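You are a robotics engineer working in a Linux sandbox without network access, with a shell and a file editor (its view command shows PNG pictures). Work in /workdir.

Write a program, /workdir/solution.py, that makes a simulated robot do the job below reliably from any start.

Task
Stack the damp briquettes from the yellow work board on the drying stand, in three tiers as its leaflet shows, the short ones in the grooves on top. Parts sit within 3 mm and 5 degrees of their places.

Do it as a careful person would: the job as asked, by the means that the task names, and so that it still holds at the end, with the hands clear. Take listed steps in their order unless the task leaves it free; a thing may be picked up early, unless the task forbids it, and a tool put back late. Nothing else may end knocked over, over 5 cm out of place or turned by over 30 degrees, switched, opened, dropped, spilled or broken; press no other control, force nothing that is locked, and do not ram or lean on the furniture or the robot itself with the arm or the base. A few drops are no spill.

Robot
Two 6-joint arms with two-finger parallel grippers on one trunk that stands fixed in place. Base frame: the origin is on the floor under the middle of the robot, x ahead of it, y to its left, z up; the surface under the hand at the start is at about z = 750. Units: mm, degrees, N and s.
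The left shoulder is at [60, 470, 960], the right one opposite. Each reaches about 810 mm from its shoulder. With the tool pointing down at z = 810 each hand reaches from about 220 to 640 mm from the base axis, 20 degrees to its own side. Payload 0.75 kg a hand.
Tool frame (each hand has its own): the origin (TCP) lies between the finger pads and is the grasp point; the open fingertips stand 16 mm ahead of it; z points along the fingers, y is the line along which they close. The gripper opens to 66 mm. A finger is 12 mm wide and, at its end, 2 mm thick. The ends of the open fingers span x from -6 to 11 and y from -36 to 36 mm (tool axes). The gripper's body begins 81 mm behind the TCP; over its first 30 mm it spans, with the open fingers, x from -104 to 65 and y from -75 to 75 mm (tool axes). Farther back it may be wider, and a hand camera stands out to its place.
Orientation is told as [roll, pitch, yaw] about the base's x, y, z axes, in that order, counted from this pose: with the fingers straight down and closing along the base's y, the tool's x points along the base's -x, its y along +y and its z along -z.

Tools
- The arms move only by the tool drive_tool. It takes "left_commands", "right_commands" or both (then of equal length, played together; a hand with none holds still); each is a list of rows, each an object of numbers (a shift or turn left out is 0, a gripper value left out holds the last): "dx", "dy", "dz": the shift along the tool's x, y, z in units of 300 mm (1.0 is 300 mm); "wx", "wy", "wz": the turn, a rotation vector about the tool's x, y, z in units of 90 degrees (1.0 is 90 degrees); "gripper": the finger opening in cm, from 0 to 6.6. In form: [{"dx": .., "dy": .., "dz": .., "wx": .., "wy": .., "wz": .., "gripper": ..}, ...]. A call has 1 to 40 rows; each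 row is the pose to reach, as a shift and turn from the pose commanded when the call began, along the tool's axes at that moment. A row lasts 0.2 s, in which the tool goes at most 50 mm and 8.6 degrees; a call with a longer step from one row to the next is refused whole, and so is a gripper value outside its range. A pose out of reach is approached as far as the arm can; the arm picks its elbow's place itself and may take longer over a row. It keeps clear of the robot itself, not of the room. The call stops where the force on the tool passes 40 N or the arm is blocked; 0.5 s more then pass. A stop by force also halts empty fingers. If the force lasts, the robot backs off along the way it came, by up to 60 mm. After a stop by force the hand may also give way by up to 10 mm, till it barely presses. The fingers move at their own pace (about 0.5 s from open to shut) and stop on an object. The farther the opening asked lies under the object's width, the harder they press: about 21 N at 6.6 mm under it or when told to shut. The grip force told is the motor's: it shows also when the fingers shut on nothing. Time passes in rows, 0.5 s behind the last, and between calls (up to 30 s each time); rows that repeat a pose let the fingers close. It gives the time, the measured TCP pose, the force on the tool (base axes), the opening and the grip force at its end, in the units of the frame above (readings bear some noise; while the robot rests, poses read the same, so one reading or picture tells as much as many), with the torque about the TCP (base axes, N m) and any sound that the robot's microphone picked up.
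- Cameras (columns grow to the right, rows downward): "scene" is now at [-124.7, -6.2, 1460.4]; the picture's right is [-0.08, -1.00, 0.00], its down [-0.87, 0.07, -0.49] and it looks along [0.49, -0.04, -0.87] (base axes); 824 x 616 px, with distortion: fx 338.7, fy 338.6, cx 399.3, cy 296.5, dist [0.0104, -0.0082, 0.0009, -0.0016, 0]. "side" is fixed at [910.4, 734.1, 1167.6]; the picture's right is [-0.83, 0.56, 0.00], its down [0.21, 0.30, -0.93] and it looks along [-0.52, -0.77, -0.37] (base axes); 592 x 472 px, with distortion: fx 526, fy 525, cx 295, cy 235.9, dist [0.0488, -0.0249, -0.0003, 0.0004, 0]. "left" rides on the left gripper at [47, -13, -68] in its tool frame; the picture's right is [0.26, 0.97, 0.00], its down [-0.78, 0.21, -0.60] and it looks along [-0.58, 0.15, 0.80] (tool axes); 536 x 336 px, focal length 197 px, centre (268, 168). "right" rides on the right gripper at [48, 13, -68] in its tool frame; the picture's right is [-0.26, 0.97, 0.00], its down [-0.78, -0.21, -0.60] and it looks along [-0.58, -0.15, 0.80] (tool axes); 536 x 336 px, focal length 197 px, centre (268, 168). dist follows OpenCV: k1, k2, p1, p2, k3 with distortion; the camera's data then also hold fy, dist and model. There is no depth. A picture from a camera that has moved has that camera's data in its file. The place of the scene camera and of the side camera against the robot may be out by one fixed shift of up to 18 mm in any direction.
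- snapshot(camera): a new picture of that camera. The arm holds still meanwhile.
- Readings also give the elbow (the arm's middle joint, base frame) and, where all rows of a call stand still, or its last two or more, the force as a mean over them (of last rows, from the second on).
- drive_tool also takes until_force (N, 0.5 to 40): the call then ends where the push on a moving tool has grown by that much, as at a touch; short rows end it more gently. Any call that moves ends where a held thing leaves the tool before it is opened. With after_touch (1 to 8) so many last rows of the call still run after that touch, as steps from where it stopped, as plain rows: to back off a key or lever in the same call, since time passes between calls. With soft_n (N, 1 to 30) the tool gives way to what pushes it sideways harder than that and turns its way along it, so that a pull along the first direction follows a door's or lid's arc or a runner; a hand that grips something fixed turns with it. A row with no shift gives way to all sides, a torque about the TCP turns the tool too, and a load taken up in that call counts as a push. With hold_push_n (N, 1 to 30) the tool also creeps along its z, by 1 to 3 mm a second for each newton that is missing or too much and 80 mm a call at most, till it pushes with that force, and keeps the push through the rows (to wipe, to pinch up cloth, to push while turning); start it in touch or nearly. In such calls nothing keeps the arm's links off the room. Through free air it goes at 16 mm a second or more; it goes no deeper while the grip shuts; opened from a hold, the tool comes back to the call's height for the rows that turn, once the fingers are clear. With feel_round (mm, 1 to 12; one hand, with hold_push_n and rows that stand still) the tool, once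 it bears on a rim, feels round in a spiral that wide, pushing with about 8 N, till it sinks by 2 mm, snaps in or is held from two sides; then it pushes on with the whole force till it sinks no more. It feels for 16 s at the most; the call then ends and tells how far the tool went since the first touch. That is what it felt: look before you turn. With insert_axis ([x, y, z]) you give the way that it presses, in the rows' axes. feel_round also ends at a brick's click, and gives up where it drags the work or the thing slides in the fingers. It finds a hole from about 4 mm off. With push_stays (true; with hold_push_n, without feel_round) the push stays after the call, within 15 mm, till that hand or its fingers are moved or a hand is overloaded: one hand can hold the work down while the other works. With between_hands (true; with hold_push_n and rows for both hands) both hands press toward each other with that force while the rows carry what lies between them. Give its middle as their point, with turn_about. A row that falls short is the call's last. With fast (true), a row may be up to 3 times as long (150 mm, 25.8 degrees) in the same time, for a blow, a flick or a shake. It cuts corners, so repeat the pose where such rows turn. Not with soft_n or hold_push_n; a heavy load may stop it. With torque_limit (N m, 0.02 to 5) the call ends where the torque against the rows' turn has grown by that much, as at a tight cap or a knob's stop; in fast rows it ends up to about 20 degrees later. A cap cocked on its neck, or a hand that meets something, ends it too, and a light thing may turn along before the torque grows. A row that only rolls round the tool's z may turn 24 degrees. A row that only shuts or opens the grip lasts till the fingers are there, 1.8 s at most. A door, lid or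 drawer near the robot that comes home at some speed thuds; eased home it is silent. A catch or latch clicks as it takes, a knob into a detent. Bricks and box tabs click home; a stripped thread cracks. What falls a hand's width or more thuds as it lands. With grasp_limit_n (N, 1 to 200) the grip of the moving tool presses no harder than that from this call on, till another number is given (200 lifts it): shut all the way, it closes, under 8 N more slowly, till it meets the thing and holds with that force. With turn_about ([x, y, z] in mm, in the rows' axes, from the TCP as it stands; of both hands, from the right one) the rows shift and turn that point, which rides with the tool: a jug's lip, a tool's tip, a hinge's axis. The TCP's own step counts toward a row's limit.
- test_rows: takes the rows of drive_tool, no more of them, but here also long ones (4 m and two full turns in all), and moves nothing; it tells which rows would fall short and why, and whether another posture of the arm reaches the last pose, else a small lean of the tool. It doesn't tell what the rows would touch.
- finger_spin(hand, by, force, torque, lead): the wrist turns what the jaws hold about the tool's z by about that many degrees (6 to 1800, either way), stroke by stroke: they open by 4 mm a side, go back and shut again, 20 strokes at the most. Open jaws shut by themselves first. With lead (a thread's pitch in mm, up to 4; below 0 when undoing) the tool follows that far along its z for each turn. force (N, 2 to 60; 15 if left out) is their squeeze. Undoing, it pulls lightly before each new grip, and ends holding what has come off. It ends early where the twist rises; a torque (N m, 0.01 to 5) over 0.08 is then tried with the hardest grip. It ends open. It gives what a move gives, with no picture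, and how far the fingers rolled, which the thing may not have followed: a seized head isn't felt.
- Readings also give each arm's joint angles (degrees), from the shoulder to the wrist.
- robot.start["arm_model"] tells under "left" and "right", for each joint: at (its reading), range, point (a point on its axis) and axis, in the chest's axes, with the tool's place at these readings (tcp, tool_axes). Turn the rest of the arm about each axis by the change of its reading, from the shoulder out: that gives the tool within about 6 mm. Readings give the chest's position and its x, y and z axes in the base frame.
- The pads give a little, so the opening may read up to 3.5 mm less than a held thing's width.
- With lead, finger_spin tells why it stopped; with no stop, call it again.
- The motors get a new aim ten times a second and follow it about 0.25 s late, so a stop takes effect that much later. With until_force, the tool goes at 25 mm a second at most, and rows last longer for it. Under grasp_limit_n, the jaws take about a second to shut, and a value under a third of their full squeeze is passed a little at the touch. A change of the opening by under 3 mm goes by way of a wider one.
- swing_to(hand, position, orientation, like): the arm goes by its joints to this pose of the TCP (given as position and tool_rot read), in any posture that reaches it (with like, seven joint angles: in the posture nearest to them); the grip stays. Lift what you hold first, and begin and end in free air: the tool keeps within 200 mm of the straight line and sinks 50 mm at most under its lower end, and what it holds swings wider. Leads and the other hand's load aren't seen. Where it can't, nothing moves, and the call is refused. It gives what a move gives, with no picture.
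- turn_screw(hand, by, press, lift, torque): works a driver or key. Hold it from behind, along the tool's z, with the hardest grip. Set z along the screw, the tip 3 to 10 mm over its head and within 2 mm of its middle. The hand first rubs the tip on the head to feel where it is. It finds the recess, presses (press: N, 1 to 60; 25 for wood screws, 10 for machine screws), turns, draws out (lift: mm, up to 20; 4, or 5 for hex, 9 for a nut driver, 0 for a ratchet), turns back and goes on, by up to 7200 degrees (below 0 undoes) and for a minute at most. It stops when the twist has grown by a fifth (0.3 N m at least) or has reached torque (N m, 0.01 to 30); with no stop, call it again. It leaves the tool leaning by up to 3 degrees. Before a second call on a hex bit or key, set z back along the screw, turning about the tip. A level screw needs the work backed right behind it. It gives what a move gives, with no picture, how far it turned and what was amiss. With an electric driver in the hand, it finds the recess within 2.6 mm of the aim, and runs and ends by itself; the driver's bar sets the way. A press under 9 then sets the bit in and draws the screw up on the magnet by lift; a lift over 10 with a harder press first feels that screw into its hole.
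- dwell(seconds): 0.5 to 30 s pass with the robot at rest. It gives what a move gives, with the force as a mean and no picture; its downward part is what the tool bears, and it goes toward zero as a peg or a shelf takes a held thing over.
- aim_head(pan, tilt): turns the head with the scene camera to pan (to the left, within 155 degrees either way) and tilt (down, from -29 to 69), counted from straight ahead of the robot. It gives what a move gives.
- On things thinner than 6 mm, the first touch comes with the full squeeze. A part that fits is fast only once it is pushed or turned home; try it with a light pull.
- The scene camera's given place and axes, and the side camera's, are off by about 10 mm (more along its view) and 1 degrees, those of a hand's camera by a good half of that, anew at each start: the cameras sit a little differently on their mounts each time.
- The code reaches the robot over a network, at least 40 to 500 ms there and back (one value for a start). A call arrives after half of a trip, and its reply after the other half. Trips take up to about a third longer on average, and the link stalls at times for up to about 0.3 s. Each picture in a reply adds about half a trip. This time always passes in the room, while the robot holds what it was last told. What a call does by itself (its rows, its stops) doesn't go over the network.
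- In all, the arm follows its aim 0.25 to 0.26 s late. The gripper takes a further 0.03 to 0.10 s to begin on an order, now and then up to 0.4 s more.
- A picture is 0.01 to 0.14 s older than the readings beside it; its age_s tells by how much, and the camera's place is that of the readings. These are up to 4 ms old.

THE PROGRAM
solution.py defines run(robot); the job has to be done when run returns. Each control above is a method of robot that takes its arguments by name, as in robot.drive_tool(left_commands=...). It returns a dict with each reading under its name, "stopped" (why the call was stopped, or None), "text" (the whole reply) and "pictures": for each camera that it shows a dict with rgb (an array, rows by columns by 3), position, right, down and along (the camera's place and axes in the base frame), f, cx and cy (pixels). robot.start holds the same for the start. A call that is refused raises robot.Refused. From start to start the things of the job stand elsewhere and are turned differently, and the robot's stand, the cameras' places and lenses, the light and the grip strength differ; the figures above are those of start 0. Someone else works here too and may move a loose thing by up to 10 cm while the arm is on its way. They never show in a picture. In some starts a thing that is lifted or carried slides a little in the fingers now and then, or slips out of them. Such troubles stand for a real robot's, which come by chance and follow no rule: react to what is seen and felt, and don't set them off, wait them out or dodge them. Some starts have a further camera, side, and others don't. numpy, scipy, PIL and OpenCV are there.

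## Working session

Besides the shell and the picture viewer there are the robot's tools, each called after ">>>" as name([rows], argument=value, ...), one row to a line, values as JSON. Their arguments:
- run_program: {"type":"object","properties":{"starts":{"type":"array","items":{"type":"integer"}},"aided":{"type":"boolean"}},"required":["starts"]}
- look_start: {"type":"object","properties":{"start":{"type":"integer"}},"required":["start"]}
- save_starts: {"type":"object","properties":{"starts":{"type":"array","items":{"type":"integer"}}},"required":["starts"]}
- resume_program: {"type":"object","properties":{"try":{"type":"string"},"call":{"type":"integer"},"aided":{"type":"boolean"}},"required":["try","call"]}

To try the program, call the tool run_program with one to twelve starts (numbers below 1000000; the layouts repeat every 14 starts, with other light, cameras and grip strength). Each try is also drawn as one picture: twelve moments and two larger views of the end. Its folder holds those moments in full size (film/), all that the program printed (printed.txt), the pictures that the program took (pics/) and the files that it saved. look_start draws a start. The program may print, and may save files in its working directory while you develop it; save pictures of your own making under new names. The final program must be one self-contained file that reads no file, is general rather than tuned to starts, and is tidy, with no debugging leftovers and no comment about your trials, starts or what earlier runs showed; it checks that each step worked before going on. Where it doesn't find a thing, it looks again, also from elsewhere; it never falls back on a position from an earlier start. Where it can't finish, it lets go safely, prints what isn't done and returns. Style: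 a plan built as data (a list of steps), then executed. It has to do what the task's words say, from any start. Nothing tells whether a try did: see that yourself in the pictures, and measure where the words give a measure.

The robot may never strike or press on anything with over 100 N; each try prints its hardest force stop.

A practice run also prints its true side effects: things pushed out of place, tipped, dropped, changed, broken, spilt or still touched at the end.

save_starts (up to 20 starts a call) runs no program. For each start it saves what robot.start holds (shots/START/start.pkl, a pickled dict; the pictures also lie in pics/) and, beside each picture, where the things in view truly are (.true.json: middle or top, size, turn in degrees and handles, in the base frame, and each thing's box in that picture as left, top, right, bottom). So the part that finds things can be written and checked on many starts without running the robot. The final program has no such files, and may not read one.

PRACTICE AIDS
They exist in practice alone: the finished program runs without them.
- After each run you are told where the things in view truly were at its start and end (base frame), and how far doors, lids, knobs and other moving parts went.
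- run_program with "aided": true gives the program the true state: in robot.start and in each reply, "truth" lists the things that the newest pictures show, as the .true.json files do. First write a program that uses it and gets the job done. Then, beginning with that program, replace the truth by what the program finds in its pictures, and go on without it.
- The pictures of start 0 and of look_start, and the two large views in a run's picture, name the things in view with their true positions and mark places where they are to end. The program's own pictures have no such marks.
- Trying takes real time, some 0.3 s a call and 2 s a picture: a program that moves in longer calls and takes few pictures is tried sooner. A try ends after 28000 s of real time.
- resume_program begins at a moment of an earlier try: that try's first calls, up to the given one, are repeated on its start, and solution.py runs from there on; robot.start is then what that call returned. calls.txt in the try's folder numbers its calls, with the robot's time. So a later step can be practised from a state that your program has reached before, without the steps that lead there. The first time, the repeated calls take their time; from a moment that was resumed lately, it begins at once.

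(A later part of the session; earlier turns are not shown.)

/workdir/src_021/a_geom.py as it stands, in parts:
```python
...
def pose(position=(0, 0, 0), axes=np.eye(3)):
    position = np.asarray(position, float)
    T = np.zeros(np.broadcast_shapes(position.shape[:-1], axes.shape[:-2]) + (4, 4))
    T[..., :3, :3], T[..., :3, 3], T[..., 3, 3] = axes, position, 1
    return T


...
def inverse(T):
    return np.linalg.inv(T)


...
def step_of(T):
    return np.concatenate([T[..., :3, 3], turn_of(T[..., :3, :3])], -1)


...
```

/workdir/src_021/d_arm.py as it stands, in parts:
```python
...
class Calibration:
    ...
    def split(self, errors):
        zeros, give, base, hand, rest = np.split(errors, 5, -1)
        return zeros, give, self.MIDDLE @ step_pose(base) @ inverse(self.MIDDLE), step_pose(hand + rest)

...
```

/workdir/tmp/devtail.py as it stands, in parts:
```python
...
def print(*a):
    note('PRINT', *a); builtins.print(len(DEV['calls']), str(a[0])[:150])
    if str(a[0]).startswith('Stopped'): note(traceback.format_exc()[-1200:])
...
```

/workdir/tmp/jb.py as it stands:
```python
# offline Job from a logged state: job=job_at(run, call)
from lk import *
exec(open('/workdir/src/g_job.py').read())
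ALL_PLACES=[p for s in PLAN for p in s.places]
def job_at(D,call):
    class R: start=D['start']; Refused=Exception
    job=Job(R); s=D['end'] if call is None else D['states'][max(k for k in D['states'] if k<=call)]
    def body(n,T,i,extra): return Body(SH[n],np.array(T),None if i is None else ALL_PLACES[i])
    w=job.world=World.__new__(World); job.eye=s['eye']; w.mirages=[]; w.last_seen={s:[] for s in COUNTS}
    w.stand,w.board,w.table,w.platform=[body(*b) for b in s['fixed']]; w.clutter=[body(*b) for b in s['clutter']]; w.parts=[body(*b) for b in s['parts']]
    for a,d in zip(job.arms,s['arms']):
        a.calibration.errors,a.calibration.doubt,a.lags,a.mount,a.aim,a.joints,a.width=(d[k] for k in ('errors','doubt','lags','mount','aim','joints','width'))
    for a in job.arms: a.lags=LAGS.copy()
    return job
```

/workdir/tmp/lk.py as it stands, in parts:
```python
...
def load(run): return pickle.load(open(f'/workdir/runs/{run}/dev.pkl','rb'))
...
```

View /workdir/tmp/m1.png

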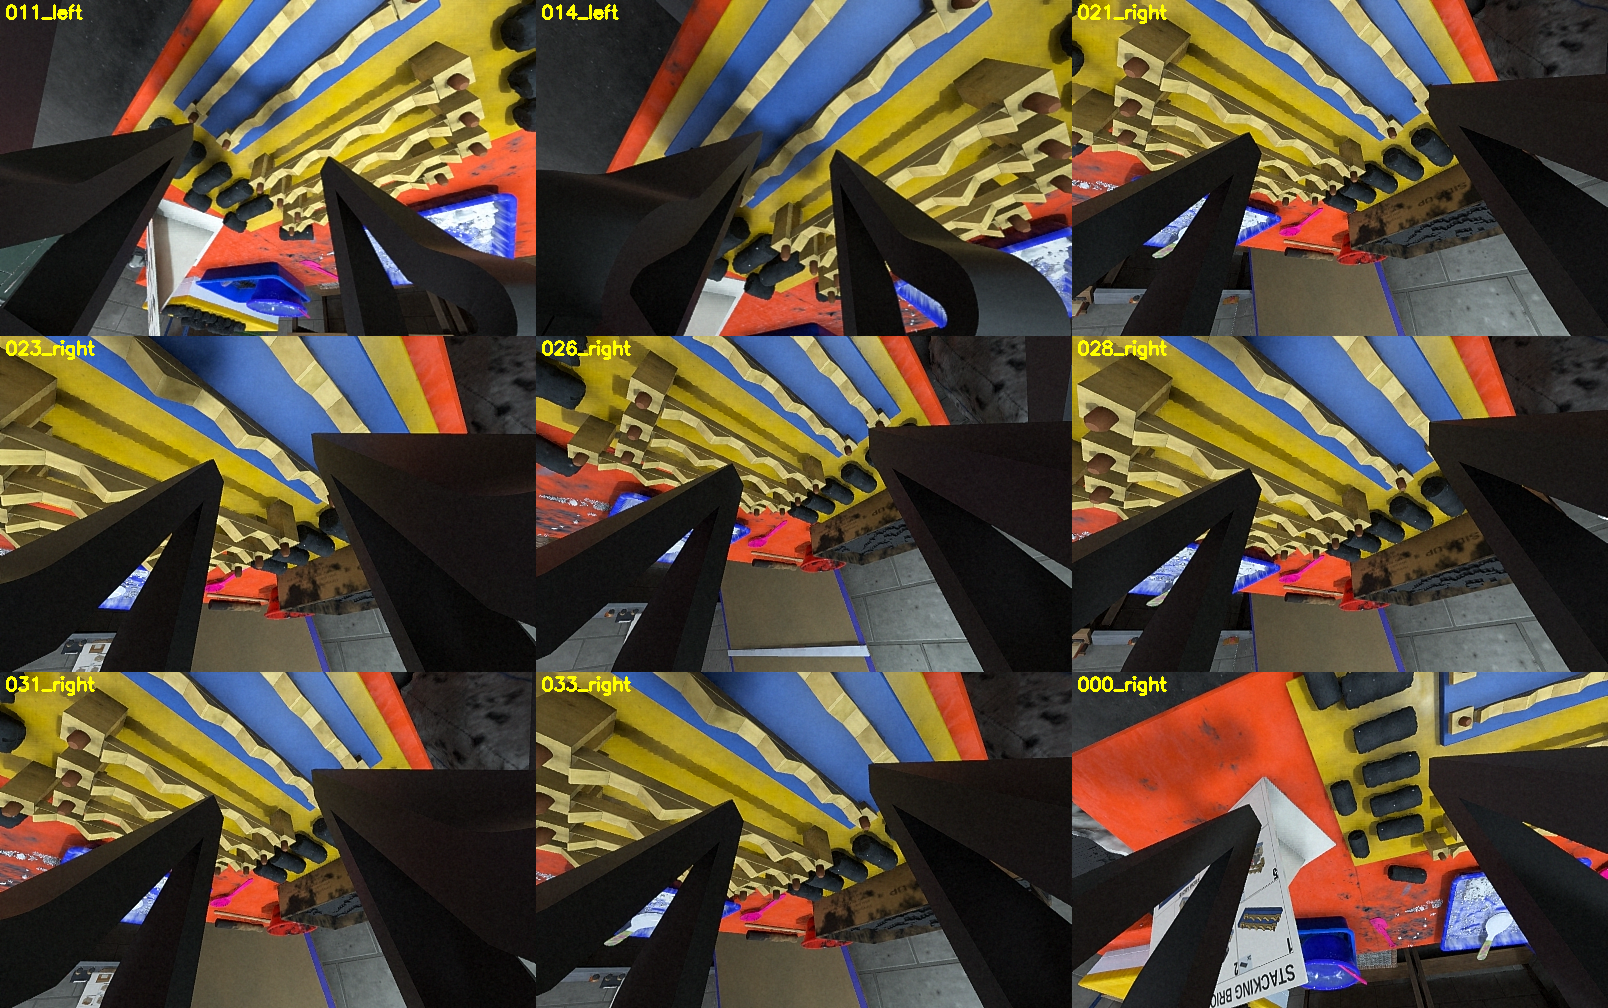

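>>> run_program(starts=[208,300,301,302,303,304,305,306,307,308,309,310], aided=true)

```text
start 208: the program ran to its end; ended at 59 s after 26 calls; force stops 0; side effects: none; picture: runs/022_start208/film.png
truly, at the start (base frame, mm): long damp briquette middle [324.0, 279.0, 776.0], turned -92.0 degrees; long damp briquette middle [380.0, 279.0, 776.0], turned 90.0 degrees; long damp briquette middle [436.0, 279.0, 776.0], turned -88.0 degrees; long damp briquette middle [492.0, 279.0, 776.0], turned -91.0 degrees; notched rail middle [473.0, 59.0, 794.0], turned -90.0 degrees; notched rail middle [520.0, 59.0, 794.0], turned -90.0 degrees; long damp briquette middle [548.0, 279.0, 776.0], turned 91.0 degrees; long damp briquette middle [604.0, 279.0, 776.0], turned -92.0 degrees; long damp briquette middle [324.0, -161.0, 776.0], turned -90.0 degrees; long damp briquette middle [380.0, -161.0, 776.0], turned 92.0 degrees; notched rail middle [567.0, 59.0, 794.0], turned -90.0 degrees; notched rail middle [599.0, 19.0, 794.0], turned -89.0 degrees; long damp briquette middle [436.0, -161.0, 776.0], turned -91.0 degrees; long damp briquette middle [492.0, -161.0, 776.0], turned -89.0 degrees; long damp briquette middle [548.0, -161.0, 776.0], turned 88.0 degrees; long damp briquette middle [692.0, -159.0, 767.0], turned -117.0 degrees
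truly, at the end (base frame, mm): long damp briquette middle [324.0, 279.0, 776.0], turned -92.0 degrees; long damp briquette middle [380.0, 279.0, 776.0], turned 90.0 degrees; long damp briquette middle [436.0, 279.0, 776.0], turned -88.0 degrees; long damp briquette middle [492.0, 279.0, 776.0], turned -91.0 degrees; notched rail middle [473.0, 59.0, 794.0], turned -90.0 degrees; notched rail middle [520.0, 59.0, 794.0], turned -90.0 degrees; long damp briquette middle [548.0, 279.0, 776.0], turned 91.0 degrees; long damp briquette middle [604.0, 279.0, 776.0], turned -92.0 degrees; long damp briquette middle [324.0, -161.0, 776.0], turned -90.0 degrees; long damp briquette middle [380.0, -161.0, 776.0], turned 92.0 degrees; notched rail middle [567.0, 59.0, 794.0], turned -90.0 degrees; notched rail middle [599.0, 19.0, 794.0], turned -89.0 degrees; long damp briquette middle [436.0, -161.0, 776.0], turned -91.0 degrees; long damp briquette middle [492.0, -161.0, 776.0], turned -89.0 degrees; long damp briquette middle [548.0, -161.0, 776.0], turned 88.0 degrees; long damp briquette middle [692.0, -159.0, 767.0], turned -117.0 degrees
26 FAIL the right hand's camera does not find the stand

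start 300: the program ran to its end; ended at 59 s after 21 calls; force stops 0; side effects: none; picture: runs/022_start300/film.png
truly, at the start (base frame, mm): long damp briquette middle [274.0, 279.0, 776.0], turned -92.0 degrees; long damp briquette middle [330.0, 279.0, 776.0], turned 90.0 degrees; long damp briquette middle [386.0, 279.0, 776.0], turned -88.0 degrees; long damp briquette middle [442.0, 279.0, 776.0], turned -91.0 degrees; notched rail middle [423.0, 59.0, 794.0], turned -90.0 degrees; notched rail middle [470.0, 59.0, 794.0], turned -90.0 degrees; long damp briquette middle [498.0, 279.0, 776.0], turned 91.0 degrees; long damp briquette middle [546.0, 339.0, 776.0], turned 112.0 degrees; long damp briquette middle [253.0, -218.0, 776.0], turned -76.0 degrees; long damp briquette middle [330.0, -161.0, 776.0], turned 92.0 degrees; notched rail middle [627.0, -89.0, 785.0], turned 90.0 degrees; notched rail middle [532.0, 47.0, 794.0], turned 84.0 degrees; long damp briquette middle [386.0, -161.0, 776.0], turned -91.0 degrees; long damp briquette middle [442.0, -161.0, 776.0], turned -89.0 degrees; long damp briquette middle [498.0, -161.0, 776.0], turned 88.0 degrees; long damp briquette middle [554.0, -161.0, 776.0], turned -90.0 degrees
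truly, at the end (base frame, mm): long damp briquette middle [274.0, 279.0, 776.0], turned -92.0 degrees; long damp briquette middle [330.0, 279.0, 776.0], turned 90.0 degrees; long damp briquette middle [386.0, 279.0, 776.0], turned -88.0 degrees; long damp briquette middle [442.0, 279.0, 776.0], turned -91.0 degrees; notched rail middle [423.0, 59.0, 794.0], turned -90.0 degrees; notched rail middle [470.0, 59.0, 794.0], turned -90.0 degrees; long damp briquette middle [498.0, 279.0, 776.0], turned 91.0 degrees; long damp briquette middle [546.0, 339.0, 776.0], turned 112.0 degrees; long damp briquette middle [253.0, -218.0, 776.0], turned -76.0 degrees; long damp briquette middle [330.0, -161.0, 776.0], turned 92.0 degrees; notched rail middle [627.0, -89.0, 785.0], turned 90.0 degrees; notched rail middle [532.0, 47.0, 794.0], turned 84.0 degrees; long damp briquette middle [386.0, -161.0, 776.0], turned -91.0 degrees; long damp briquette middle [442.0, -161.0, 776.0], turned -89.0 degrees; long damp briquette middle [498.0, -161.0, 776.0], turned 88.0 degrees; long damp briquette middle [554.0, -161.0, 776.0], turned -90.0 degrees
21 READY [12, 3, 4]

start 301: the program ran to its end; ended at 63 s after 22 calls; force stops 0; side effects: none; picture: runs/022_start301/film.png
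truly, at the start (base frame, mm): long damp briquette middle [274.0, 329.0, 776.0], turned -92.0 degrees; long damp briquette middle [330.0, 329.0, 776.0], turned 90.0 degrees; long damp briquette middle [386.0, 329.0, 776.0], turned -88.0 degrees; long damp briquette middle [442.0, 329.0, 776.0], turned -91.0 degrees; notched rail middle [423.0, 109.0, 794.0], turned -90.0 degrees; notched rail middle [470.0, 109.0, 794.0], turned -90.0 degrees; long damp briquette middle [610.0, 213.0, 767.0], turned 92.0 degrees; long damp briquette middle [513.0, 341.0, 776.0], turned 103.0 degrees; long damp briquette middle [274.0, -111.0, 776.0], turned -90.0 degrees; long damp briquette middle [330.0, -111.0, 776.0], turned 92.0 degrees; notched rail middle [517.0, 109.0, 794.0], turned -90.0 degrees; notched rail middle [564.0, 109.0, 794.0], turned -90.0 degrees; long damp briquette middle [386.0, -111.0, 776.0], turned -91.0 degrees; long damp briquette middle [442.0, -111.0, 776.0], turned -89.0 degrees; long damp briquette middle [629.0, -65.0, 767.0], turned -79.0 degrees; long damp briquette middle [622.0, -166.0, 772.0], turned 6.0 degrees
truly, at the end (base frame, mm): long damp briquette middle [274.0, 329.0, 776.0], turned -92.0 degrees; long damp briquette middle [330.0, 329.0, 776.0], turned 90.0 degrees; long damp briquette middle [386.0, 329.0, 776.0], turned -88.0 degrees; long damp briquette middle [442.0, 329.0, 776.0], turned -91.0 degrees; notched rail middle [423.0, 109.0, 794.0], turned -90.0 degrees; notched rail middle [470.0, 109.0, 794.0], turned -90.0 degrees; long damp briquette middle [610.0, 213.0, 767.0], turned 92.0 degrees; long damp briquette middle [513.0, 341.0, 776.0], turned 103.0 degrees; long damp briquette middle [274.0, -111.0, 776.0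], turned -90.0 degrees; long damp briquette middle [330.0, -111.0, 776.0], turned 92.0 degrees; notched rail middle [517.0, 109.0, 794.0], turned -90.0 degrees; notched rail middle [564.0, 109.0, 794.0], turned -90.0 degrees; long damp briquette middle [386.0, -111.0, 776.0], turned -91.0 degrees; long damp briquette middle [442.0, -111.0, 776.0], turned -89.0 degrees; long damp briquette middle [629.0, -65.0, 767.0], turned -79.0 degrees; long damp briquette middle [622.0, -166.0, 772.0], turned 6.0 degrees
22 READY [11, 3, 4]

start 302: the program ran to its end; ended at 64 s after 21 calls; force stops 0; side effects: none; picture: runs/022_start302/film.png
truly, at the start (base frame, mm): long damp briquette middle [274.0, 279.0, 776.0], turned -92.0 degrees; long damp briquette middle [330.0, 279.0, 776.0], turned 90.0 degrees; long damp briquette middle [386.0, 279.0, 776.0], turned -88.0 degrees; long damp briquette middle [428.0, 335.0, 776.0], turned -100.0 degrees; notched rail middle [423.0, 59.0, 794.0], turned -90.0 degrees; notched rail middle [470.0, 59.0, 794.0], turned -90.0 degrees; long damp briquette middle [579.0, 191.0, 776.0], turned 165.0 degrees; long damp briquette middle [511.0, 276.0, 776.0], turned 136.0 degrees; long damp briquette middle [274.0, -161.0, 776.0], turned -90.0 degrees; long damp briquette middle [265.0, -359.0, 767.0], turned 75.0 degrees; notched rail middle [517.0, 59.0, 794.0], turned -90.0 degrees; notched rail middle [611.0, 0.0, 785.0], turned -88.0 degrees; long damp briquette middle [310.0, -126.0, 776.0], turned -92.0 degrees; long damp briquette middle [407.0, -147.0, 776.0], turned 59.0 degrees; long damp briquette middle [498.0, -161.0, 776.0], turned 88.0 degrees; long damp briquette middle [554.0, -161.0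, 776.0], turned -90.0 degrees
truly, at the end (base frame, mm): long damp briquette middle [274.0, 279.0, 776.0], turned -92.0 degrees; long damp briquette middle [330.0, 279.0, 776.0], turned 90.0 degrees; long damp briquette middle [386.0, 279.0, 776.0], turned -88.0 degrees; long damp briquette middle [428.0, 335.0, 776.0], turned -100.0 degrees; notched rail middle [423.0, 59.0, 794.0], turned -90.0 degrees; notched rail middle [470.0, 59.0, 794.0], turned -90.0 degrees; long damp briquette middle [579.0, 191.0, 776.0], turned 165.0 degrees; long damp briquette middle [511.0, 276.0, 776.0], turned 136.0 degrees; long damp briquette middle [274.0, -161.0, 776.0], turned -90.0 degrees; long damp briquette middle [265.0, -359.0, 767.0], turned 75.0 degrees; notched rail middle [517.0, 59.0, 794.0], turned -90.0 degrees; notched rail middle [611.0, 0.0, 785.0], turned -88.0 degrees; long damp briquette middle [310.0, -126.0, 776.0], turned -92.0 degrees; long damp briquette middle [407.0, -147.0, 776.0], turned 59.0 degrees; long damp briquette middle [498.0, -161.0, 776.0], turned 88.0 degrees; long damp briquette middle [554.0, -161.0, 776.0], turned -90.0 degrees
21 READY [12, 3, 4]

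start 303: the program ran to its end; ended at 56 s after 21 calls; force stops 0; side effects: none; picture: runs/022_start303/film.png
truly, at the start (base frame, mm): long damp briquette middle [245.0, 261.0, 776.0], turned 86.0 degrees; long damp briquette middle [330.0, 229.0, 776.0], turned 90.0 degrees; long damp briquette middle [386.0, 229.0, 776.0], turned -88.0 degrees; long damp briquette middle [442.0, 229.0, 776.0], turned -91.0 degrees; notched rail middle [423.0, 9.0, 794.0], turned -90.0 degrees; notched rail middle [470.0, 9.0, 794.0], turned -90.0 degrees; long damp briquette middle [498.0, 229.0, 776.0], turned 91.0 degrees; long damp briquette middle [561.0, 238.0, 776.0], turned 76.0 degrees; long damp briquette middle [274.0, -211.0, 776.0], turned -90.0 degrees; long damp briquette middle [330.0, -211.0, 776.0], turned 92.0 degrees; notched rail middle [517.0, 9.0, 794.0], turned -90.0 degrees; notched rail middle [564.0, 9.0, 794.0], turned -90.0 degrees; long damp briquette middle [386.0, -211.0, 776.0], turned -91.0 degrees; long damp briquette middle [442.0, -211.0, 776.0], turned -89.0 degrees; long damp briquette middle [658.0, -224.0, 767.0], turned -2.0 degrees; long damp briquette middle [615.0, -14.0, 767.0], turned -80.0 degrees
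truly, at the end (base frame, mm): long damp briquette middle [245.0, 261.0, 776.0], turned 86.0 degrees; long damp briquette middle [330.0, 229.0, 776.0], turned 90.0 degrees; long damp briquette middle [386.0, 229.0, 776.0], turned -88.0 degrees; long damp briquette middle [442.0, 229.0, 776.0], turned -91.0 degrees; notched rail middle [423.0, 9.0, 794.0], turned -90.0 degrees; notched rail middle [470.0, 9.0, 794.0], turned -90.0 degrees; long damp briquette middle [498.0, 229.0, 776.0], turned 91.0 degrees; long damp briquette middle [561.0, 238.0, 776.0], turned 76.0 degrees; long damp briquette middle [274.0, -211.0, 776.0], turned -90.0 degrees; long damp briquette middle [330.0, -211.0, 776.0], turned 92.0 degrees; notched rail middle [517.0, 9.0, 794.0], turned -90.0 degrees; notched rail middle [564.0, 9.0, 794.0], turned -90.0 degrees; long damp briquette middle [386.0, -211.0, 776.0], turned -91.0 degrees; long damp briquette middle [442.0, -211.0, 776.0], turned -89.0 degrees; long damp briquette middle [658.0, -224.0, 767.0], turned -2.0 degrees; long damp briquette middle [615.0, -14.0, 767.0], turned -80.0 degrees
21 READY [11, 3, 4]

start 304: the program ran to its end; ended at 66 s after 22 calls; force stops 0; side effects: none; picture: runs/022_start304/film.png
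truly, at the start (base frame, mm): long damp briquette middle [274.0, 329.0, 776.0], turned -92.0 degrees; long damp briquette middle [330.0, 329.0, 776.0], turned 90.0 degrees; long damp briquette middle [386.0, 329.0, 776.0], turned -88.0 degrees; long damp briquette middle [442.0, 329.0, 776.0], turned -91.0 degrees; notched rail middle [423.0, 109.0, 794.0], turned -90.0 degrees; notched rail middle [470.0, 109.0, 794.0], turned -90.0 degrees; long damp briquette middle [485.0, 329.0, 776.0], turned -87.0 degrees; long damp briquette middle [552.0, 349.0, 776.0], turned 62.0 degrees; long damp briquette middle [292.0, -112.0, 776.0], turned -162.0 degrees; long damp briquette middle [280.0, -314.0, 767.0], turned -40.0 degrees; notched rail middle [517.0, 109.0, 794.0], turned -90.0 degrees; notched rail middle [564.0, 109.0, 794.0], turned -90.0 degrees; long damp briquette middle [386.0, -111.0, 776.0], turned -91.0 degrees; long damp briquette middle [442.0, -111.0, 776.0], turned -89.0 degrees; long damp briquette middle [498.0, -111.0, 776.0], turned 88.0 degrees; long damp briquette middle [670.0, -162.0, 767.0], turned 65.0 degrees
truly, at the end (base frame, mm): long damp briquette middle [274.0, 329.0, 776.0], turned -92.0 degrees; long damp briquette middle [330.0, 329.0, 776.0], turned 90.0 degrees; long damp briquette middle [386.0, 329.0, 776.0], turned -88.0 degrees; long damp briquette middle [442.0, 329.0, 776.0], turned -91.0 degrees; notched rail middle [423.0, 109.0, 794.0], turned -90.0 degrees; notched rail middle [470.0, 109.0, 794.0], turned -90.0 degrees; long damp briquette middle [485.0, 329.0, 776.0], turned -87.0 degrees; long damp briquette middle [552.0, 349.0, 776.0], turned 62.0 degrees; long damp briquette middle [292.0, -112.0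, 776.0], turned -162.0 degrees; long damp briquette middle [280.0, -314.0, 767.0], turned -40.0 degrees; notched rail middle [517.0, 109.0, 794.0], turned -90.0 degrees; notched rail middle [564.0, 109.0, 794.0], turned -90.0 degrees; long damp briquette middle [386.0, -111.0, 776.0], turned -91.0 degrees; long damp briquette middle [442.0, -111.0, 776.0], turned -89.0 degrees; long damp briquette middle [498.0, -111.0, 776.0], turned 88.0 degrees; long damp briquette middle [670.0, -162.0, 767.0], turned 65.0 degrees
22 READY [12, 2, 4]

start 305: the program ran to its end; ended at 58 s after 21 calls; force stops 0; side effects: none; picture: runs/022_start305/film.png
truly, at the start (base frame, mm): long damp briquette middle [262.0, 420.0, 776.0], turned -94.0 degrees; long damp briquette middle [330.0, 379.0, 776.0], turned 90.0 degrees; long damp briquette middle [386.0, 379.0, 776.0], turned -88.0 degrees; long damp briquette middle [442.0, 379.0, 776.0], turned -91.0 degrees; notched rail middle [423.0, 159.0, 794.0], turned -90.0 degrees; notched rail middle [470.0, 159.0, 794.0], turned -90.0 degrees; long damp briquette middle [498.0, 379.0, 776.0], turned 91.0 degrees; long damp briquette middle [556.0, 424.0, 776.0], turned -114.0 degrees; long damp briquette middle [274.0, -61.0, 776.0], turned -90.0 degrees; long damp briquette middle [330.0, -61.0, 776.0], turned 92.0 degrees; notched rail middle [517.0, 159.0, 794.0], turned -90.0 degrees; notched rail middle [564.0, 159.0, 794.0], turned -90.0 degrees; long damp briquette middle [386.0, -61.0, 776.0], turned -91.0 degrees; long damp briquette middle [442.0, -61.0, 776.0], turned -89.0 degrees; long damp briquette middle [498.0, -61.0, 776.0], turned 88.0 degrees; long damp briquette middle [679.0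, -72.0, 767.0], turned 166.0 degrees
truly, at the end (base frame, mm): long damp briquette middle [262.0, 420.0, 776.0], turned -94.0 degrees; long damp briquette middle [330.0, 379.0, 776.0], turned 90.0 degrees; long damp briquette middle [386.0, 379.0, 776.0], turned -88.0 degrees; long damp briquette middle [442.0, 379.0, 776.0], turned -91.0 degrees; notched rail middle [423.0, 159.0, 794.0], turned -90.0 degrees; notched rail middle [470.0, 159.0, 794.0], turned -90.0 degrees; long damp briquette middle [498.0, 379.0, 776.0], turned 91.0 degrees; long damp briquette middle [556.0, 424.0, 776.0], turned -114.0 degrees; long damp briquette middle [274.0, -61.0, 776.0], turned -90.0 degrees; long damp briquette middle [330.0, -61.0, 776.0], turned 92.0 degrees; notched rail middle [517.0, 159.0, 794.0], turned -90.0 degrees; notched rail middle [564.0, 159.0, 794.0], turned -90.0 degrees; long damp briquette middle [386.0, -61.0, 776.0], turned -91.0 degrees; long damp briquette middle [442.0, -61.0, 776.0], turned -89.0 degrees; long damp briquette middle [498.0, -61.0, 776.0], turned 88.0 degrees; long damp briquette middle [679.0, -72.0, 767.0], turned 166.0 degrees
21 READY [12, 3, 4]

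start 306: the program ran to its end; ended at 60 s after 21 calls; force stops 0; side effects: none; picture: runs/022_start306/film.png
truly, at the start (base frame, mm): long damp briquette middle [324.0, 279.0, 776.0], turned -92.0 degrees; long damp briquette middle [380.0, 279.0, 776.0], turned 90.0 degrees; long damp briquette middle [436.0, 279.0, 776.0], turned -88.0 degrees; long damp briquette middle [492.0, 279.0, 776.0], turned -91.0 degrees; notched rail middle [473.0, 59.0, 794.0], turned -90.0 degrees; notched rail middle [520.0, 59.0, 794.0], turned -90.0 degrees; long damp briquette middle [548.0, 279.0, 776.0], turned 91.0 degrees; long damp briquette middle [604.0, 279.0, 776.0], turned -92.0 degrees; long damp briquette middle [324.0, -161.0, 776.0], turned -90.0 degrees; long damp briquette middle [380.0, -161.0, 776.0], turned 92.0 degrees; notched rail middle [567.0, 59.0, 794.0], turned -90.0 degrees; notched rail middle [599.0, 19.0, 794.0], turned -89.0 degrees; long damp briquette middle [436.0, -161.0, 776.0], turned -91.0 degrees; long damp briquette middle [492.0, -161.0, 776.0], turned -89.0 degrees; long damp briquette middle [548.0, -161.0, 776.0], turned 88.0 degrees; long damp briquette middle [692.0, -159.0, 767.0], turned -117.0 degrees
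truly, at the end (base frame, mm): long damp briquette middle [324.0, 279.0, 776.0], turned -92.0 degrees; long damp briquette middle [380.0, 279.0, 776.0], turned 90.0 degrees; long damp briquette middle [436.0, 279.0, 776.0], turned -88.0 degrees; long damp briquette middle [492.0, 279.0, 776.0], turned -91.0 degrees; notched rail middle [473.0, 59.0, 794.0], turned -90.0 degrees; notched rail middle [520.0, 59.0, 794.0], turned -90.0 degrees; long damp briquette middle [548.0, 279.0, 776.0], turned 91.0 degrees; long damp briquette middle [604.0, 279.0, 776.0], turned -92.0 degrees; long damp briquette middle [324.0, -161.0, 776.0], turned -90.0 degrees; long damp briquette middle [380.0, -161.0, 776.0], turned 92.0 degrees; notched rail middle [567.0, 59.0, 794.0], turned -90.0 degrees; notched rail middle [599.0, 19.0, 794.0], turned -89.0 degrees; long damp briquette middle [436.0, -161.0, 776.0], turned -91.0 degrees; long damp briquette middle [492.0, -161.0, 776.0], turned -89.0 degrees; long damp briquette middle [548.0, -161.0, 776.0], turned 88.0 degrees; long damp briquette middle [692.0, -159.0, 767.0], turned -117.0 degrees
21 READY [12, 3, 4]

start 307: the program ran to its end; ended at 61 s after 21 calls; force stops 0; side effects: none; picture: runs/022_start307/film.png
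truly, at the start (base frame, mm): long damp briquette middle [274.0, 279.0, 776.0], turned -92.0 degrees; long damp briquette middle [330.0, 279.0, 776.0], turned 90.0 degrees; long damp briquette middle [386.0, 279.0, 776.0], turned -88.0 degrees; long damp briquette middle [442.0, 279.0, 776.0], turned -91.0 degrees; notched rail middle [423.0, 59.0, 794.0], turned -90.0 degrees; notched rail middle [470.0, 59.0, 794.0], turned -90.0 degrees; long damp briquette middle [498.0, 279.0, 776.0], turned 91.0 degrees; long damp briquette middle [554.0, 279.0, 776.0], turned -92.0 degrees; long damp briquette middle [274.0, -161.0, 776.0], turned -90.0 degrees; long damp briquette middle [330.0, -161.0, 776.0], turned 92.0 degrees; notched rail middle [517.0, 59.0, 794.0], turned -90.0 degrees; notched rail middle [637.0, 77.0, 763.0], turned -95.0 degrees; long damp briquette middle [386.0, -161.0, 776.0], turned -91.0 degrees; long damp briquette middle [442.0, -161.0, 776.0], turned -89.0 degrees; long damp briquette middle [498.0, -161.0, 776.0], turned 88.0 degrees; long damp briquette middle [621.0, -174.0, 772.0], turned -151.0 degrees
truly, at the end (base frame, mm): long damp briquette middle [274.0, 279.0, 776.0], turned -92.0 degrees; long damp briquette middle [330.0, 279.0, 776.0], turned 90.0 degrees; long damp briquette middle [386.0, 279.0, 776.0], turned -88.0 degrees; long damp briquette middle [442.0, 279.0, 776.0], turned -91.0 degrees; notched rail middle [423.0, 59.0, 794.0], turned -90.0 degrees; notched rail middle [470.0, 59.0, 794.0], turned -90.0 degrees; long damp briquette middle [498.0, 279.0, 776.0], turned 91.0 degrees; long damp briquette middle [554.0, 279.0, 776.0], turned -92.0 degrees; long damp briquette middle [274.0, -161.0, 776.0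], turned -90.0 degrees; long damp briquette middle [330.0, -161.0, 776.0], turned 92.0 degrees; notched rail middle [517.0, 59.0, 794.0], turned -90.0 degrees; notched rail middle [637.0, 77.0, 763.0], turned -95.0 degrees; long damp briquette middle [386.0, -161.0, 776.0], turned -91.0 degrees; long damp briquette middle [442.0, -161.0, 776.0], turned -89.0 degrees; long damp briquette middle [498.0, -161.0, 776.0], turned 88.0 degrees; long damp briquette middle [621.0, -174.0, 772.0], turned -151.0 degrees
21 READY [12, 3, 4]

start 308: the program ran to its end; ended at 64 s after 22 calls; force stops 0; side effects: none; picture: runs/022_start308/film.png
truly, at the start (base frame, mm): long damp briquette middle [274.0, 329.0, 776.0], turned -92.0 degrees; long damp briquette middle [330.0, 329.0, 776.0], turned 90.0 degrees; long damp briquette middle [386.0, 329.0, 776.0], turned -88.0 degrees; long damp briquette middle [442.0, 329.0, 776.0], turned -91.0 degrees; notched rail middle [423.0, 109.0, 794.0], turned -90.0 degrees; notched rail middle [470.0, 109.0, 794.0], turned -90.0 degrees; long damp briquette middle [498.0, 329.0, 776.0], turned 91.0 degrees; long damp briquette middle [554.0, 329.0, 776.0], turned -92.0 degrees; long damp briquette middle [274.0, -111.0, 776.0], turned -90.0 degrees; long damp briquette middle [330.0, -111.0, 776.0], turned 92.0 degrees; notched rail middle [557.0, 113.0, 794.0], turned -88.0 degrees; notched rail middle [641.0, -24.0, 785.0], turned -90.0 degrees; long damp briquette middle [386.0, -111.0, 776.0], turned -91.0 degrees; long damp briquette middle [306.0, -321.0, 767.0], turned -68.0 degrees; long damp briquette middle [498.0, -111.0, 776.0], turned 88.0 degrees; long damp briquette middle [554.0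, -111.0, 776.0], turned -90.0 degrees
truly, at the end (base frame, mm): long damp briquette middle [274.0, 329.0, 776.0], turned -92.0 degrees; long damp briquette middle [330.0, 329.0, 776.0], turned 90.0 degrees; long damp briquette middle [386.0, 329.0, 776.0], turned -88.0 degrees; long damp briquette middle [442.0, 329.0, 776.0], turned -91.0 degrees; notched rail middle [423.0, 109.0, 794.0], turned -90.0 degrees; notched rail middle [470.0, 109.0, 794.0], turned -90.0 degrees; long damp briquette middle [498.0, 329.0, 776.0], turned 91.0 degrees; long damp briquette middle [554.0, 329.0, 776.0], turned -92.0 degrees; long damp briquette middle [274.0, -111.0, 776.0], turned -90.0 degrees; long damp briquette middle [330.0, -111.0, 776.0], turned 92.0 degrees; notched rail middle [557.0, 113.0, 794.0], turned -88.0 degrees; notched rail middle [641.0, -24.0, 785.0], turned -90.0 degrees; long damp briquette middle [386.0, -111.0, 776.0], turned -91.0 degrees; long damp briquette middle [306.0, -321.0, 767.0], turned -68.0 degrees; long damp briquette middle [498.0, -111.0, 776.0], turned 88.0 degrees; long damp briquette middle [554.0, -111.0, 776.0], turned -90.0 degrees
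22 READY [12, 3, 4]

start 309: the program ran to its end; ended at 63 s after 21 calls; force stops 0; side effects: none; picture: runs/022_start309/film.png
truly, at the start (base frame, mm): long damp briquette middle [324.0, 329.0, 776.0], turned -92.0 degrees; long damp briquette middle [380.0, 329.0, 776.0], turned 90.0 degrees; long damp briquette middle [436.0, 329.0, 776.0], turned -88.0 degrees; long damp briquette middle [492.0, 329.0, 776.0], turned -91.0 degrees; notched rail middle [473.0, 109.0, 794.0], turned -90.0 degrees; notched rail middle [520.0, 109.0, 794.0], turned -90.0 degrees; long damp briquette middle [548.0, 329.0, 776.0], turned 91.0 degrees; long damp briquette middle [604.0, 329.0, 776.0], turned -92.0 degrees; long damp briquette middle [324.0, -111.0, 776.0], turned -90.0 degrees; long damp briquette middle [380.0, -111.0, 776.0], turned 92.0 degrees; notched rail middle [567.0, 109.0, 794.0], turned -90.0 degrees; notched rail middle [614.0, 109.0, 794.0], turned -90.0 degrees; long damp briquette middle [436.0, -111.0, 776.0], turned -91.0 degrees; long damp briquette middle [492.0, -111.0, 776.0], turned -89.0 degrees; long damp briquette middle [712.0, -149.0, 767.0], turned 172.0 degrees; long damp briquette middle [604.0, -111.0, 776.0], turned -90.0 degrees
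truly, at the end (base frame, mm): long damp briquette middle [324.0, 329.0, 776.0], turned -92.0 degrees; long damp briquette middle [380.0, 329.0, 776.0], turned 90.0 degrees; long damp briquette middle [436.0, 329.0, 776.0], turned -88.0 degrees; long damp briquette middle [492.0, 329.0, 776.0], turned -91.0 degrees; notched rail middle [473.0, 109.0, 794.0], turned -90.0 degrees; notched rail middle [520.0, 109.0, 794.0], turned -90.0 degrees; long damp briquette middle [548.0, 329.0, 776.0], turned 91.0 degrees; long damp briquette middle [604.0, 329.0, 776.0], turned -92.0 degrees; long damp briquette middle [324.0, -111.0, 776.0], turned -90.0 degrees; long damp briquette middle [380.0, -111.0, 776.0], turned 92.0 degrees; notched rail middle [567.0, 109.0, 794.0], turned -90.0 degrees; notched rail middle [614.0, 109.0, 794.0], turned -90.0 degrees; long damp briquette middle [436.0, -111.0, 776.0], turned -91.0 degrees; long damp briquette middle [492.0, -111.0, 776.0], turned -89.0 degrees; long damp briquette middle [712.0, -149.0, 767.0], turned 172.0 degrees; long damp briquette middle [604.0, -111.0, 776.0], turned -90.0 degrees
21 READY [12, 3, 4]

start 310: the program ran to its end; ended at 59 s after 23 calls; force stops 0; side effects: none; picture: runs/022_start310/film.png
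truly, at the start (base frame, mm): long damp briquette middle [274.0, 279.0, 776.0], turned -92.0 degrees; long damp briquette middle [330.0, 279.0, 776.0], turned 90.0 degrees; long damp briquette middle [386.0, 279.0, 776.0], turned -88.0 degrees; long damp briquette middle [442.0, 279.0, 776.0], turned -91.0 degrees; notched rail middle [423.0, 59.0, 794.0], turned -90.0 degrees; notched rail middle [470.0, 59.0, 794.0], turned -90.0 degrees; long damp briquette middle [486.0, 346.0, 776.0], turned 86.0 degrees; long damp briquette middle [554.0, 279.0, 776.0], turned -92.0 degrees; long damp briquette middle [274.0, -161.0, 776.0], turned -90.0 degrees; long damp briquette middle [330.0, -161.0, 776.0], turned 92.0 degrees; notched rail middle [517.0, 59.0, 794.0], turned -90.0 degrees; notched rail middle [564.0, 59.0, 794.0], turned -90.0 degrees; long damp briquette middle [386.0, -161.0, 776.0], turned -91.0 degrees; long damp briquette middle [442.0, -161.0, 776.0], turned -89.0 degrees; long damp briquette middle [522.0, -128.0, 776.0], turned 56.0 degrees; long damp briquette middle [652.0, -209.0, 767.0], turned 5.0 degrees
truly, at the end (base frame, mm): long damp briquette middle [274.0, 279.0, 776.0], turned -92.0 degrees; long damp briquette middle [330.0, 279.0, 776.0], turned 90.0 degrees; long damp briquette middle [386.0, 279.0, 776.0], turned -88.0 degrees; long damp briquette middle [442.0, 279.0, 776.0], turned -91.0 degrees; notched rail middle [423.0, 59.0, 794.0], turned -90.0 degrees; notched rail middle [470.0, 59.0, 794.0], turned -90.0 degrees; long damp briquette middle [486.0, 346.0, 776.0], turned 86.0 degrees; long damp briquette middle [554.0, 279.0, 776.0], turned -92.0 degrees; long damp briquette middle [274.0, -161.0, 776.0],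 turned -90.0 degrees; long damp briquette middle [330.0, -161.0, 776.0], turned 92.0 degrees; notched rail middle [517.0, 59.0, 794.0], turned -90.0 degrees; notched rail middle [564.0, 59.0, 794.0], turned -90.0 degrees; long damp briquette middle [386.0, -161.0, 776.0], turned -91.0 degrees; long damp briquette middle [442.0, -161.0, 776.0], turned -89.0 degrees; long damp briquette middle [522.0, -128.0, 776.0], turned 56.0 degrees; long damp briquette middle [652.0, -209.0, 767.0], turned 5.0 degrees
23 READY [12, 3, 4]
```

```bash
cd /workdir && grep -v drive runs/022_start208/log.txt | cut -c1-200; cd tmp; cat > q26.py <<'E'
from jb import *
for run in sys.argv[1:]:
    D=load(run); print(run)
    for k,L in enumerate(D['looks']):
        if L['spans']==(45,14,6,4):
            print('  ',k,L['call'],step_of(inverse(L['v0'])@L['v']).round(1),['%.2f/%d'%(b[5],b[6]) for b in L['bodies']])
E
OMP_NUM_THREADS=1 python3 q26.py 022_start208 022_start310; cat mk.py
```

```text
6 10   fit#0 step 0.0 -0.0 -1.5 -0.2 0.0 0.0 | st83/316 bo64/217 0.2s
6 10   fit#1 step 0.0 -0.0 -1.1 -0.0 -0.1 -0.0 | st84/319 bo77/181 0.3s
6 10   fit#2 step 0.0 0.0 0.0 0.0 0.0 0.0 | ra85/146 ra79/85 ra92/112 ra87/118 0.1s
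6 10   fit#3 step 0.0 0.0 0.0 0.0 0.0 0.0 | lo100/36 lo100/34 lo100/37 lo100/32 lo100/37 lo100/37 lo100/39 lo100/30 lo100/24 lo100/26 lo100/26 lo100/18 sh100/25 sh100/25 sh100/31 lo33/24 lo56/16 0.1s
6 10   fit#4 step 0.0 0.0 0.5 -0.0 -0.0 0.0 | st84/319 bo100/124 ra86/143 ra84/84 ra92/108 ra87/118 lo100/35 lo100/36 lo100/35 lo100/33 lo100/37 lo100/37 lo97/39 lo100/28 lo100/24 lo96/27 lo100/25 lo1
9 24   fit#5 step 4.3 -4.7 -1.5 0.1 0.1 -0.3 | fi55/47 fi98/42 0.0s
9 24   fit#6 step -0.1 4.8 -1.6 1.4 -0.1 -0.2 | st86/400 bo99/72 ra92/231 0.3s
11 28   fit#7 step -0.0 0.0 0.2 0.0 -0.0 -0.0 | fi70/40 fi98/46 0.0s
11 28   fit#8 step 0.7 1.4 -0.4 0.2 0.3 -0.1 | st93/401 bo100/45 ra94/229 ra95/74 ra85/130 0.5s
16 44   fit#9 step 5.8 7.7 8.4 0.0 -0.1 0.6 | fi72/46 fi38/47 0.0s
18 47   fit#10 step 5.2 9.0 0.8 -0.1 0.1 -0.1 | fi75/40 fi11/36 0.0s
20 50   fit#11 step 5.7 7.9 4.4 -0.0 0.1 -0.1 | fi79/47 fi17/42 0.0s
22 53   fit#12 step 6.8 8.7 5.2 -0.0 -0.1 0.5 | fi82/44 fi35/46 0.0s
24 56   fit#13 step 4.0 8.0 7.2 0.0 -0.1 0.4 | fi78/51 fi39/44 0.0s
26 59   fit#14 step 5.2 7.7 6.1 -0.0 0.0 0.0 | fi74/43 fi7/41 0.0s
26 59 PRINT FAIL the right hand's camera does not find the stand
022_start208
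   5 9 [ 4.3 -4.7 -1.5  0.1  0.1 -0.3] ['0.55/47', '0.98/42']
   7 11 [-0.   0.   0.2  0.  -0.  -0. ] ['0.70/40', '0.98/46']
   9 16 [ 5.8  7.7  8.4  0.  -0.1  0.6] ['0.72/46', '0.38/47']
   10 18 [ 5.2  9.   0.8 -0.1  0.1 -0.1] ['0.75/40', '0.11/36']
   11 20 [ 5.7  7.9  4.4 -0.   0.1 -0.1] ['0.79/47', '0.17/42']
   12 22 [ 6.8  8.7  5.2 -0.  -0.1  0.5] ['0.82/44', '0.35/46']
   13 24 [ 4.   8.1  7.2  0.  -0.1  0.4] ['0.78/51', '0.39/44']
   14 26 [ 5.2  7.7  6.1 -0.   0.   0. ] ['0.74/43', '0.07/41']
022_start310
   5 10 [-3.7 -3.1 -2.6  0.1 -0.   0. ] ['0.25/44', '0.91/47']
   6 12 [ 0.  -4.1  8.7  0.2  0.  -0.1] ['0.60/45', '0.89/46']
   8 14 [ 0.1 -0.3  1.2  0.   0.   0.1] ['0.68/50', '0.92/51']
   10 19 [-2.1 -2.  -5.2  0.  -0.1 -0. ] ['0.98/46', '0.74/46']
   12 21 [ 0.1  0.   0.   0.  -0.   0. ] ['0.98/43', '0.86/43']
# usage: mk.py cols scale RUN:fit ...   (-n before, rN raw)
from lk import *
cache={}; ims=[]; K=float(sys.argv[2])
for spec in sys.argv[3:]:
    run,a=spec.split(':'); D=cache.get(run) or cache.setdefault(run,load(run))
    raw=a.startswith('r'); a=a.lstrip('r'); v,B,W,L=scene(D,abs(int(a)),a.startswith('-'))
    hand=v.rgb.shape[1]<600; k=K if hand else K*536/380; crop=None if hand else (245,150,625,388)
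    im=draw(v,B,[b for b in B if (b in W or B.index(b) in L['riders'] or b.shape.name=='finger') and not raw or b.shape.name=='board'],k,crop)
    im=np.ascontiguousarray(im); cv2.putText(im,'%s %s call %d'%(run[4:],a,L['call']),(5,18),0,0.55,(255,255,255),2); ims.append(im)
tile(ims,int(sys.argv[1]),'m1.png')
```

```bash
cd /workdir/tmp && OMP_NUM_THREADS=1 python3 mk.py 3 1.2 022_start208:9 022_start208:10 022_start208:11 022_start208:-9 022_start208:5 022_start208:7 022_start310:5 022_start310:6 022_start310:10 && echo ok
```

```text
ok
```

View /workdir/tmp/m1.png

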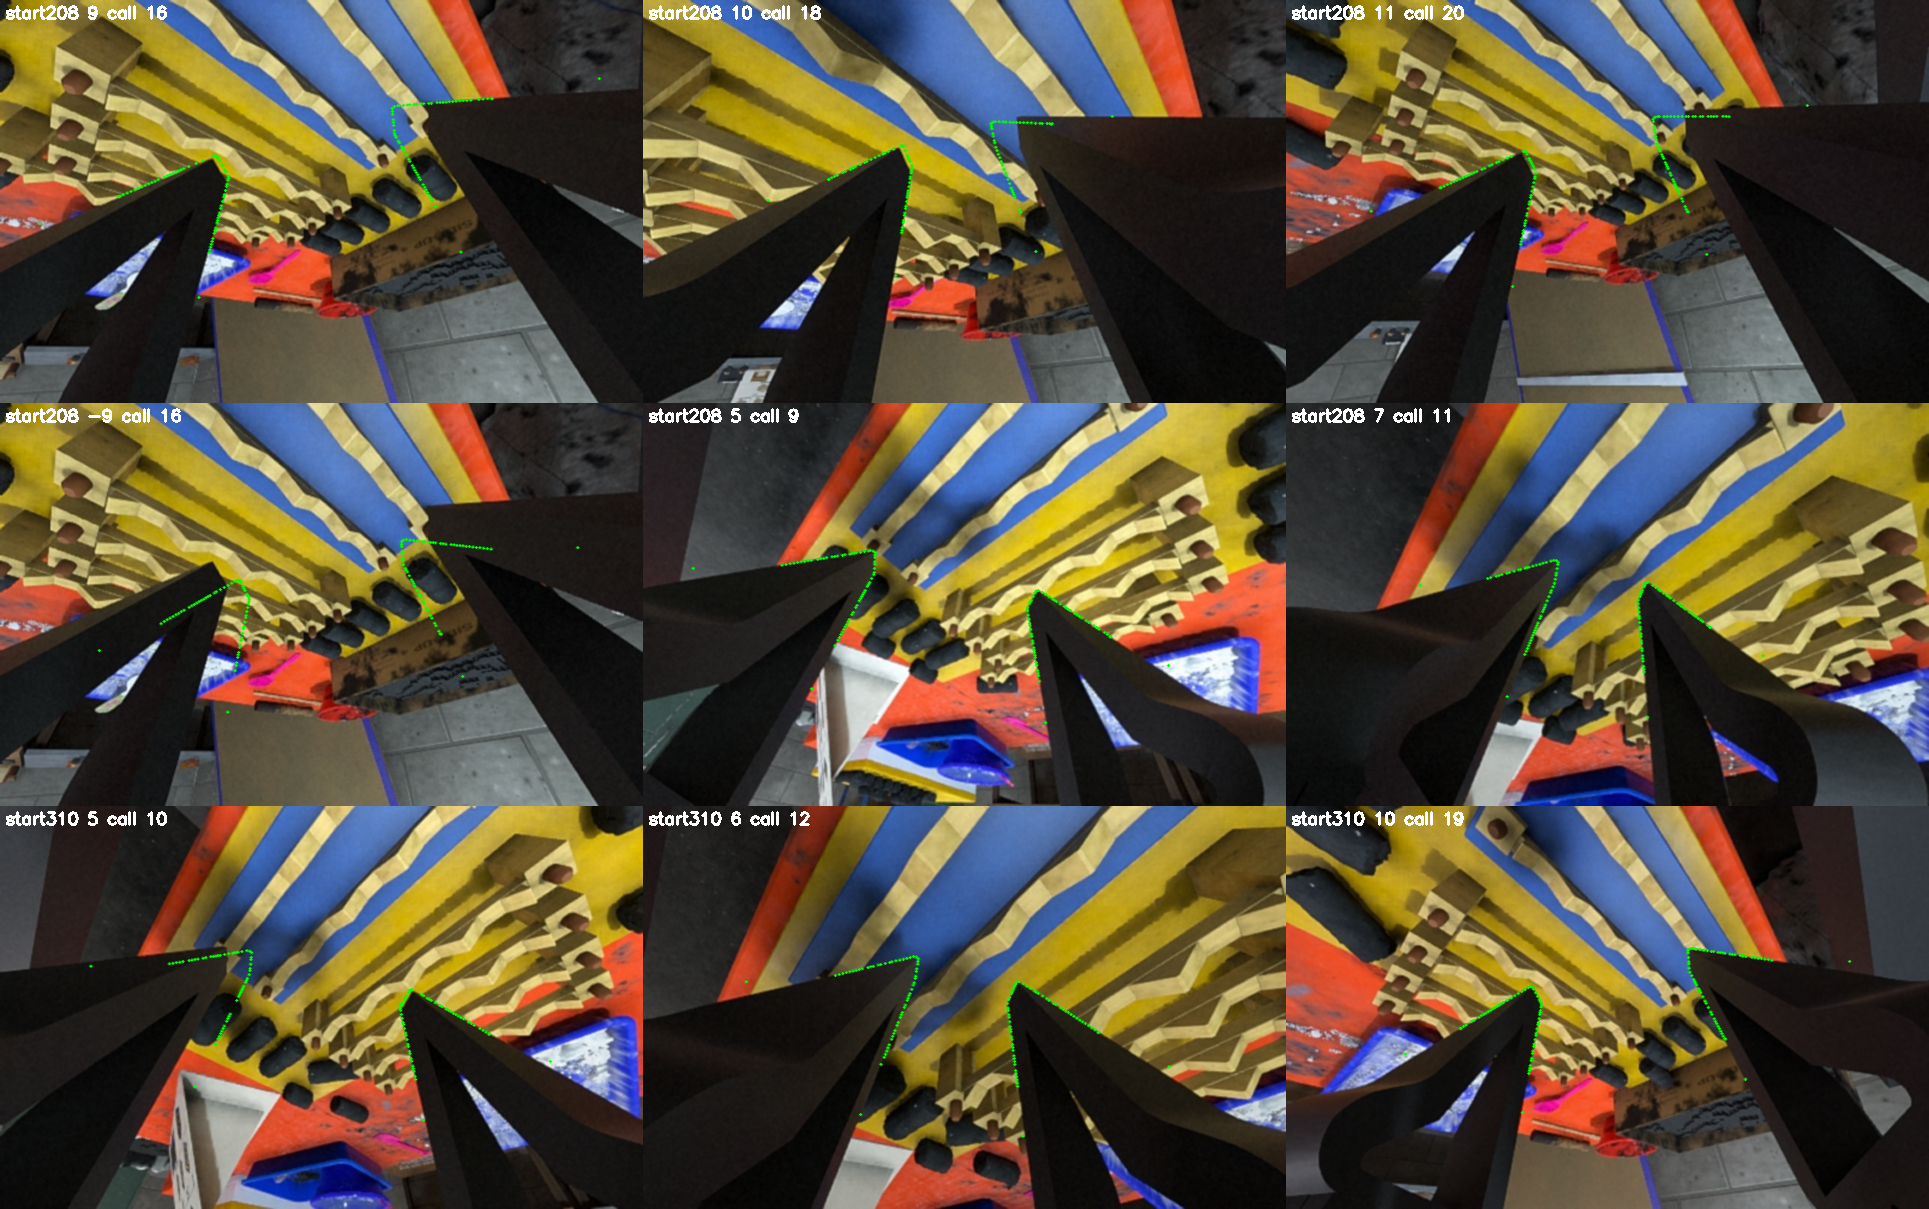

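```bash
cd /workdir/tmp && cat > t26.py <<'E'
# collect calibration pictures: (run, hand, call, picture, nominal view pose, finger bodies)
from jb import *
import glob
out=[]
for r in sorted(glob.glob('../runs/0[12]*/dev.pkl')):
    run=r.split('/')[2]
    if run[:3] not in ('011','014','015','016','017','019','020','022'): continue
    D=load(run); seen={}
    for k,L in enumerate(D['looks'][:60]):
        if tuple(L['spans'])!=(45,14,6,4): continue
        c=L['call']; hand=D['calls'][c-1][1]['camera']
        F=[(b[0],b[1]) for b in L['bodies']]
        mid=pose((F[0][1][:3,3]+F[1][1][:3,3])/2,F[0][1][:3,:3])
        if hand not in seen: seen[hand]=inverse(mid)@L['v0']
        out.append(dict(run=run,hand=hand,pic=list(D['calls'][c-1][2]['pictures'].values())[0],nominal=mid@seen[hand],F=F,old=L['v'],sup=[b[5] for b in L['bodies']]))
pickle.dump(out,open('fingers.pkl','wb')); print(len(out))
last={}
for o in out: last[o['run'],o['hand']]=step_of(inverse(o['nominal'])@o['old'])
A=np.array(list(last.values())); print(len(A),A.mean(0).round(2),A.std(0).round(2),A.min(0).round(1),A.max(0).round(1))
print(np.sort(A[:,2]).round(0))
E
OMP_NUM_THREADS=1 timeout 570 python3 t26.py
```

```text
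369
180 [-0.25 -0.51  0.27  0.04  0.   -0.03] [3.69 3.47 6.8  0.07 0.07 0.28] [ -9.1 -11.8 -19.3  -0.2  -0.2  -0.8] [10.   7.7 19.6  0.2  0.2  0.7]
[-19. -17. -16. -16. -14. -14. -13. -13. -12. -12. -11. -11. -10. -10. -10. -10.  -9.  -9.  -9.  -9.  -9.  -9.  -8.  -8.  -8.  -7.  -7.  -7.  -7.  -7.  -6.  -6.  -6.  -6.  -6.  -5.  -5.  -5.  -5.
  -5.  -5.  -5.  -5.  -4.  -4.  -4.  -4.  -4.  -4.  -3.  -3.  -3.  -3.  -3.  -3.  -3.  -3.  -2.  -2.  -2.  -2.  -2.  -2.  -1.  -1.  -1.  -1.  -1.  -1.  -1.  -1.  -1.  -1.  -1.  -1.  -1.  -0.  -0.
  -0.  -0.  -0.  -0.  -0.  -0.  -0.  -0.  -0.  -0.   0.   0.   0.   0.   0.   0.   0.   1.   1.   1.   1.   1.   2.   2.   2.   2.   2.   2.   2.   2.   3.   3.   3.   3.   3.   3.   3.   4.   4.
   4.   4.   4.   4.   4.   4.   4.   5.   5.   5.   5.   5.   5.   5.   5.   5.   5.   6.   6.   6.   6.   6.   6.   6.   6.   6.   6.   6.   6.   6.   6.   7.   7.   7.   7.   7.   7.   7.   7.
   7.   8.   8.   8.   8.   8.   9.   9.   9.   9.   9.   9.   9.   9.  10.  10.  11.  11.  11.  12.  12.  12.  14.  20.]
```

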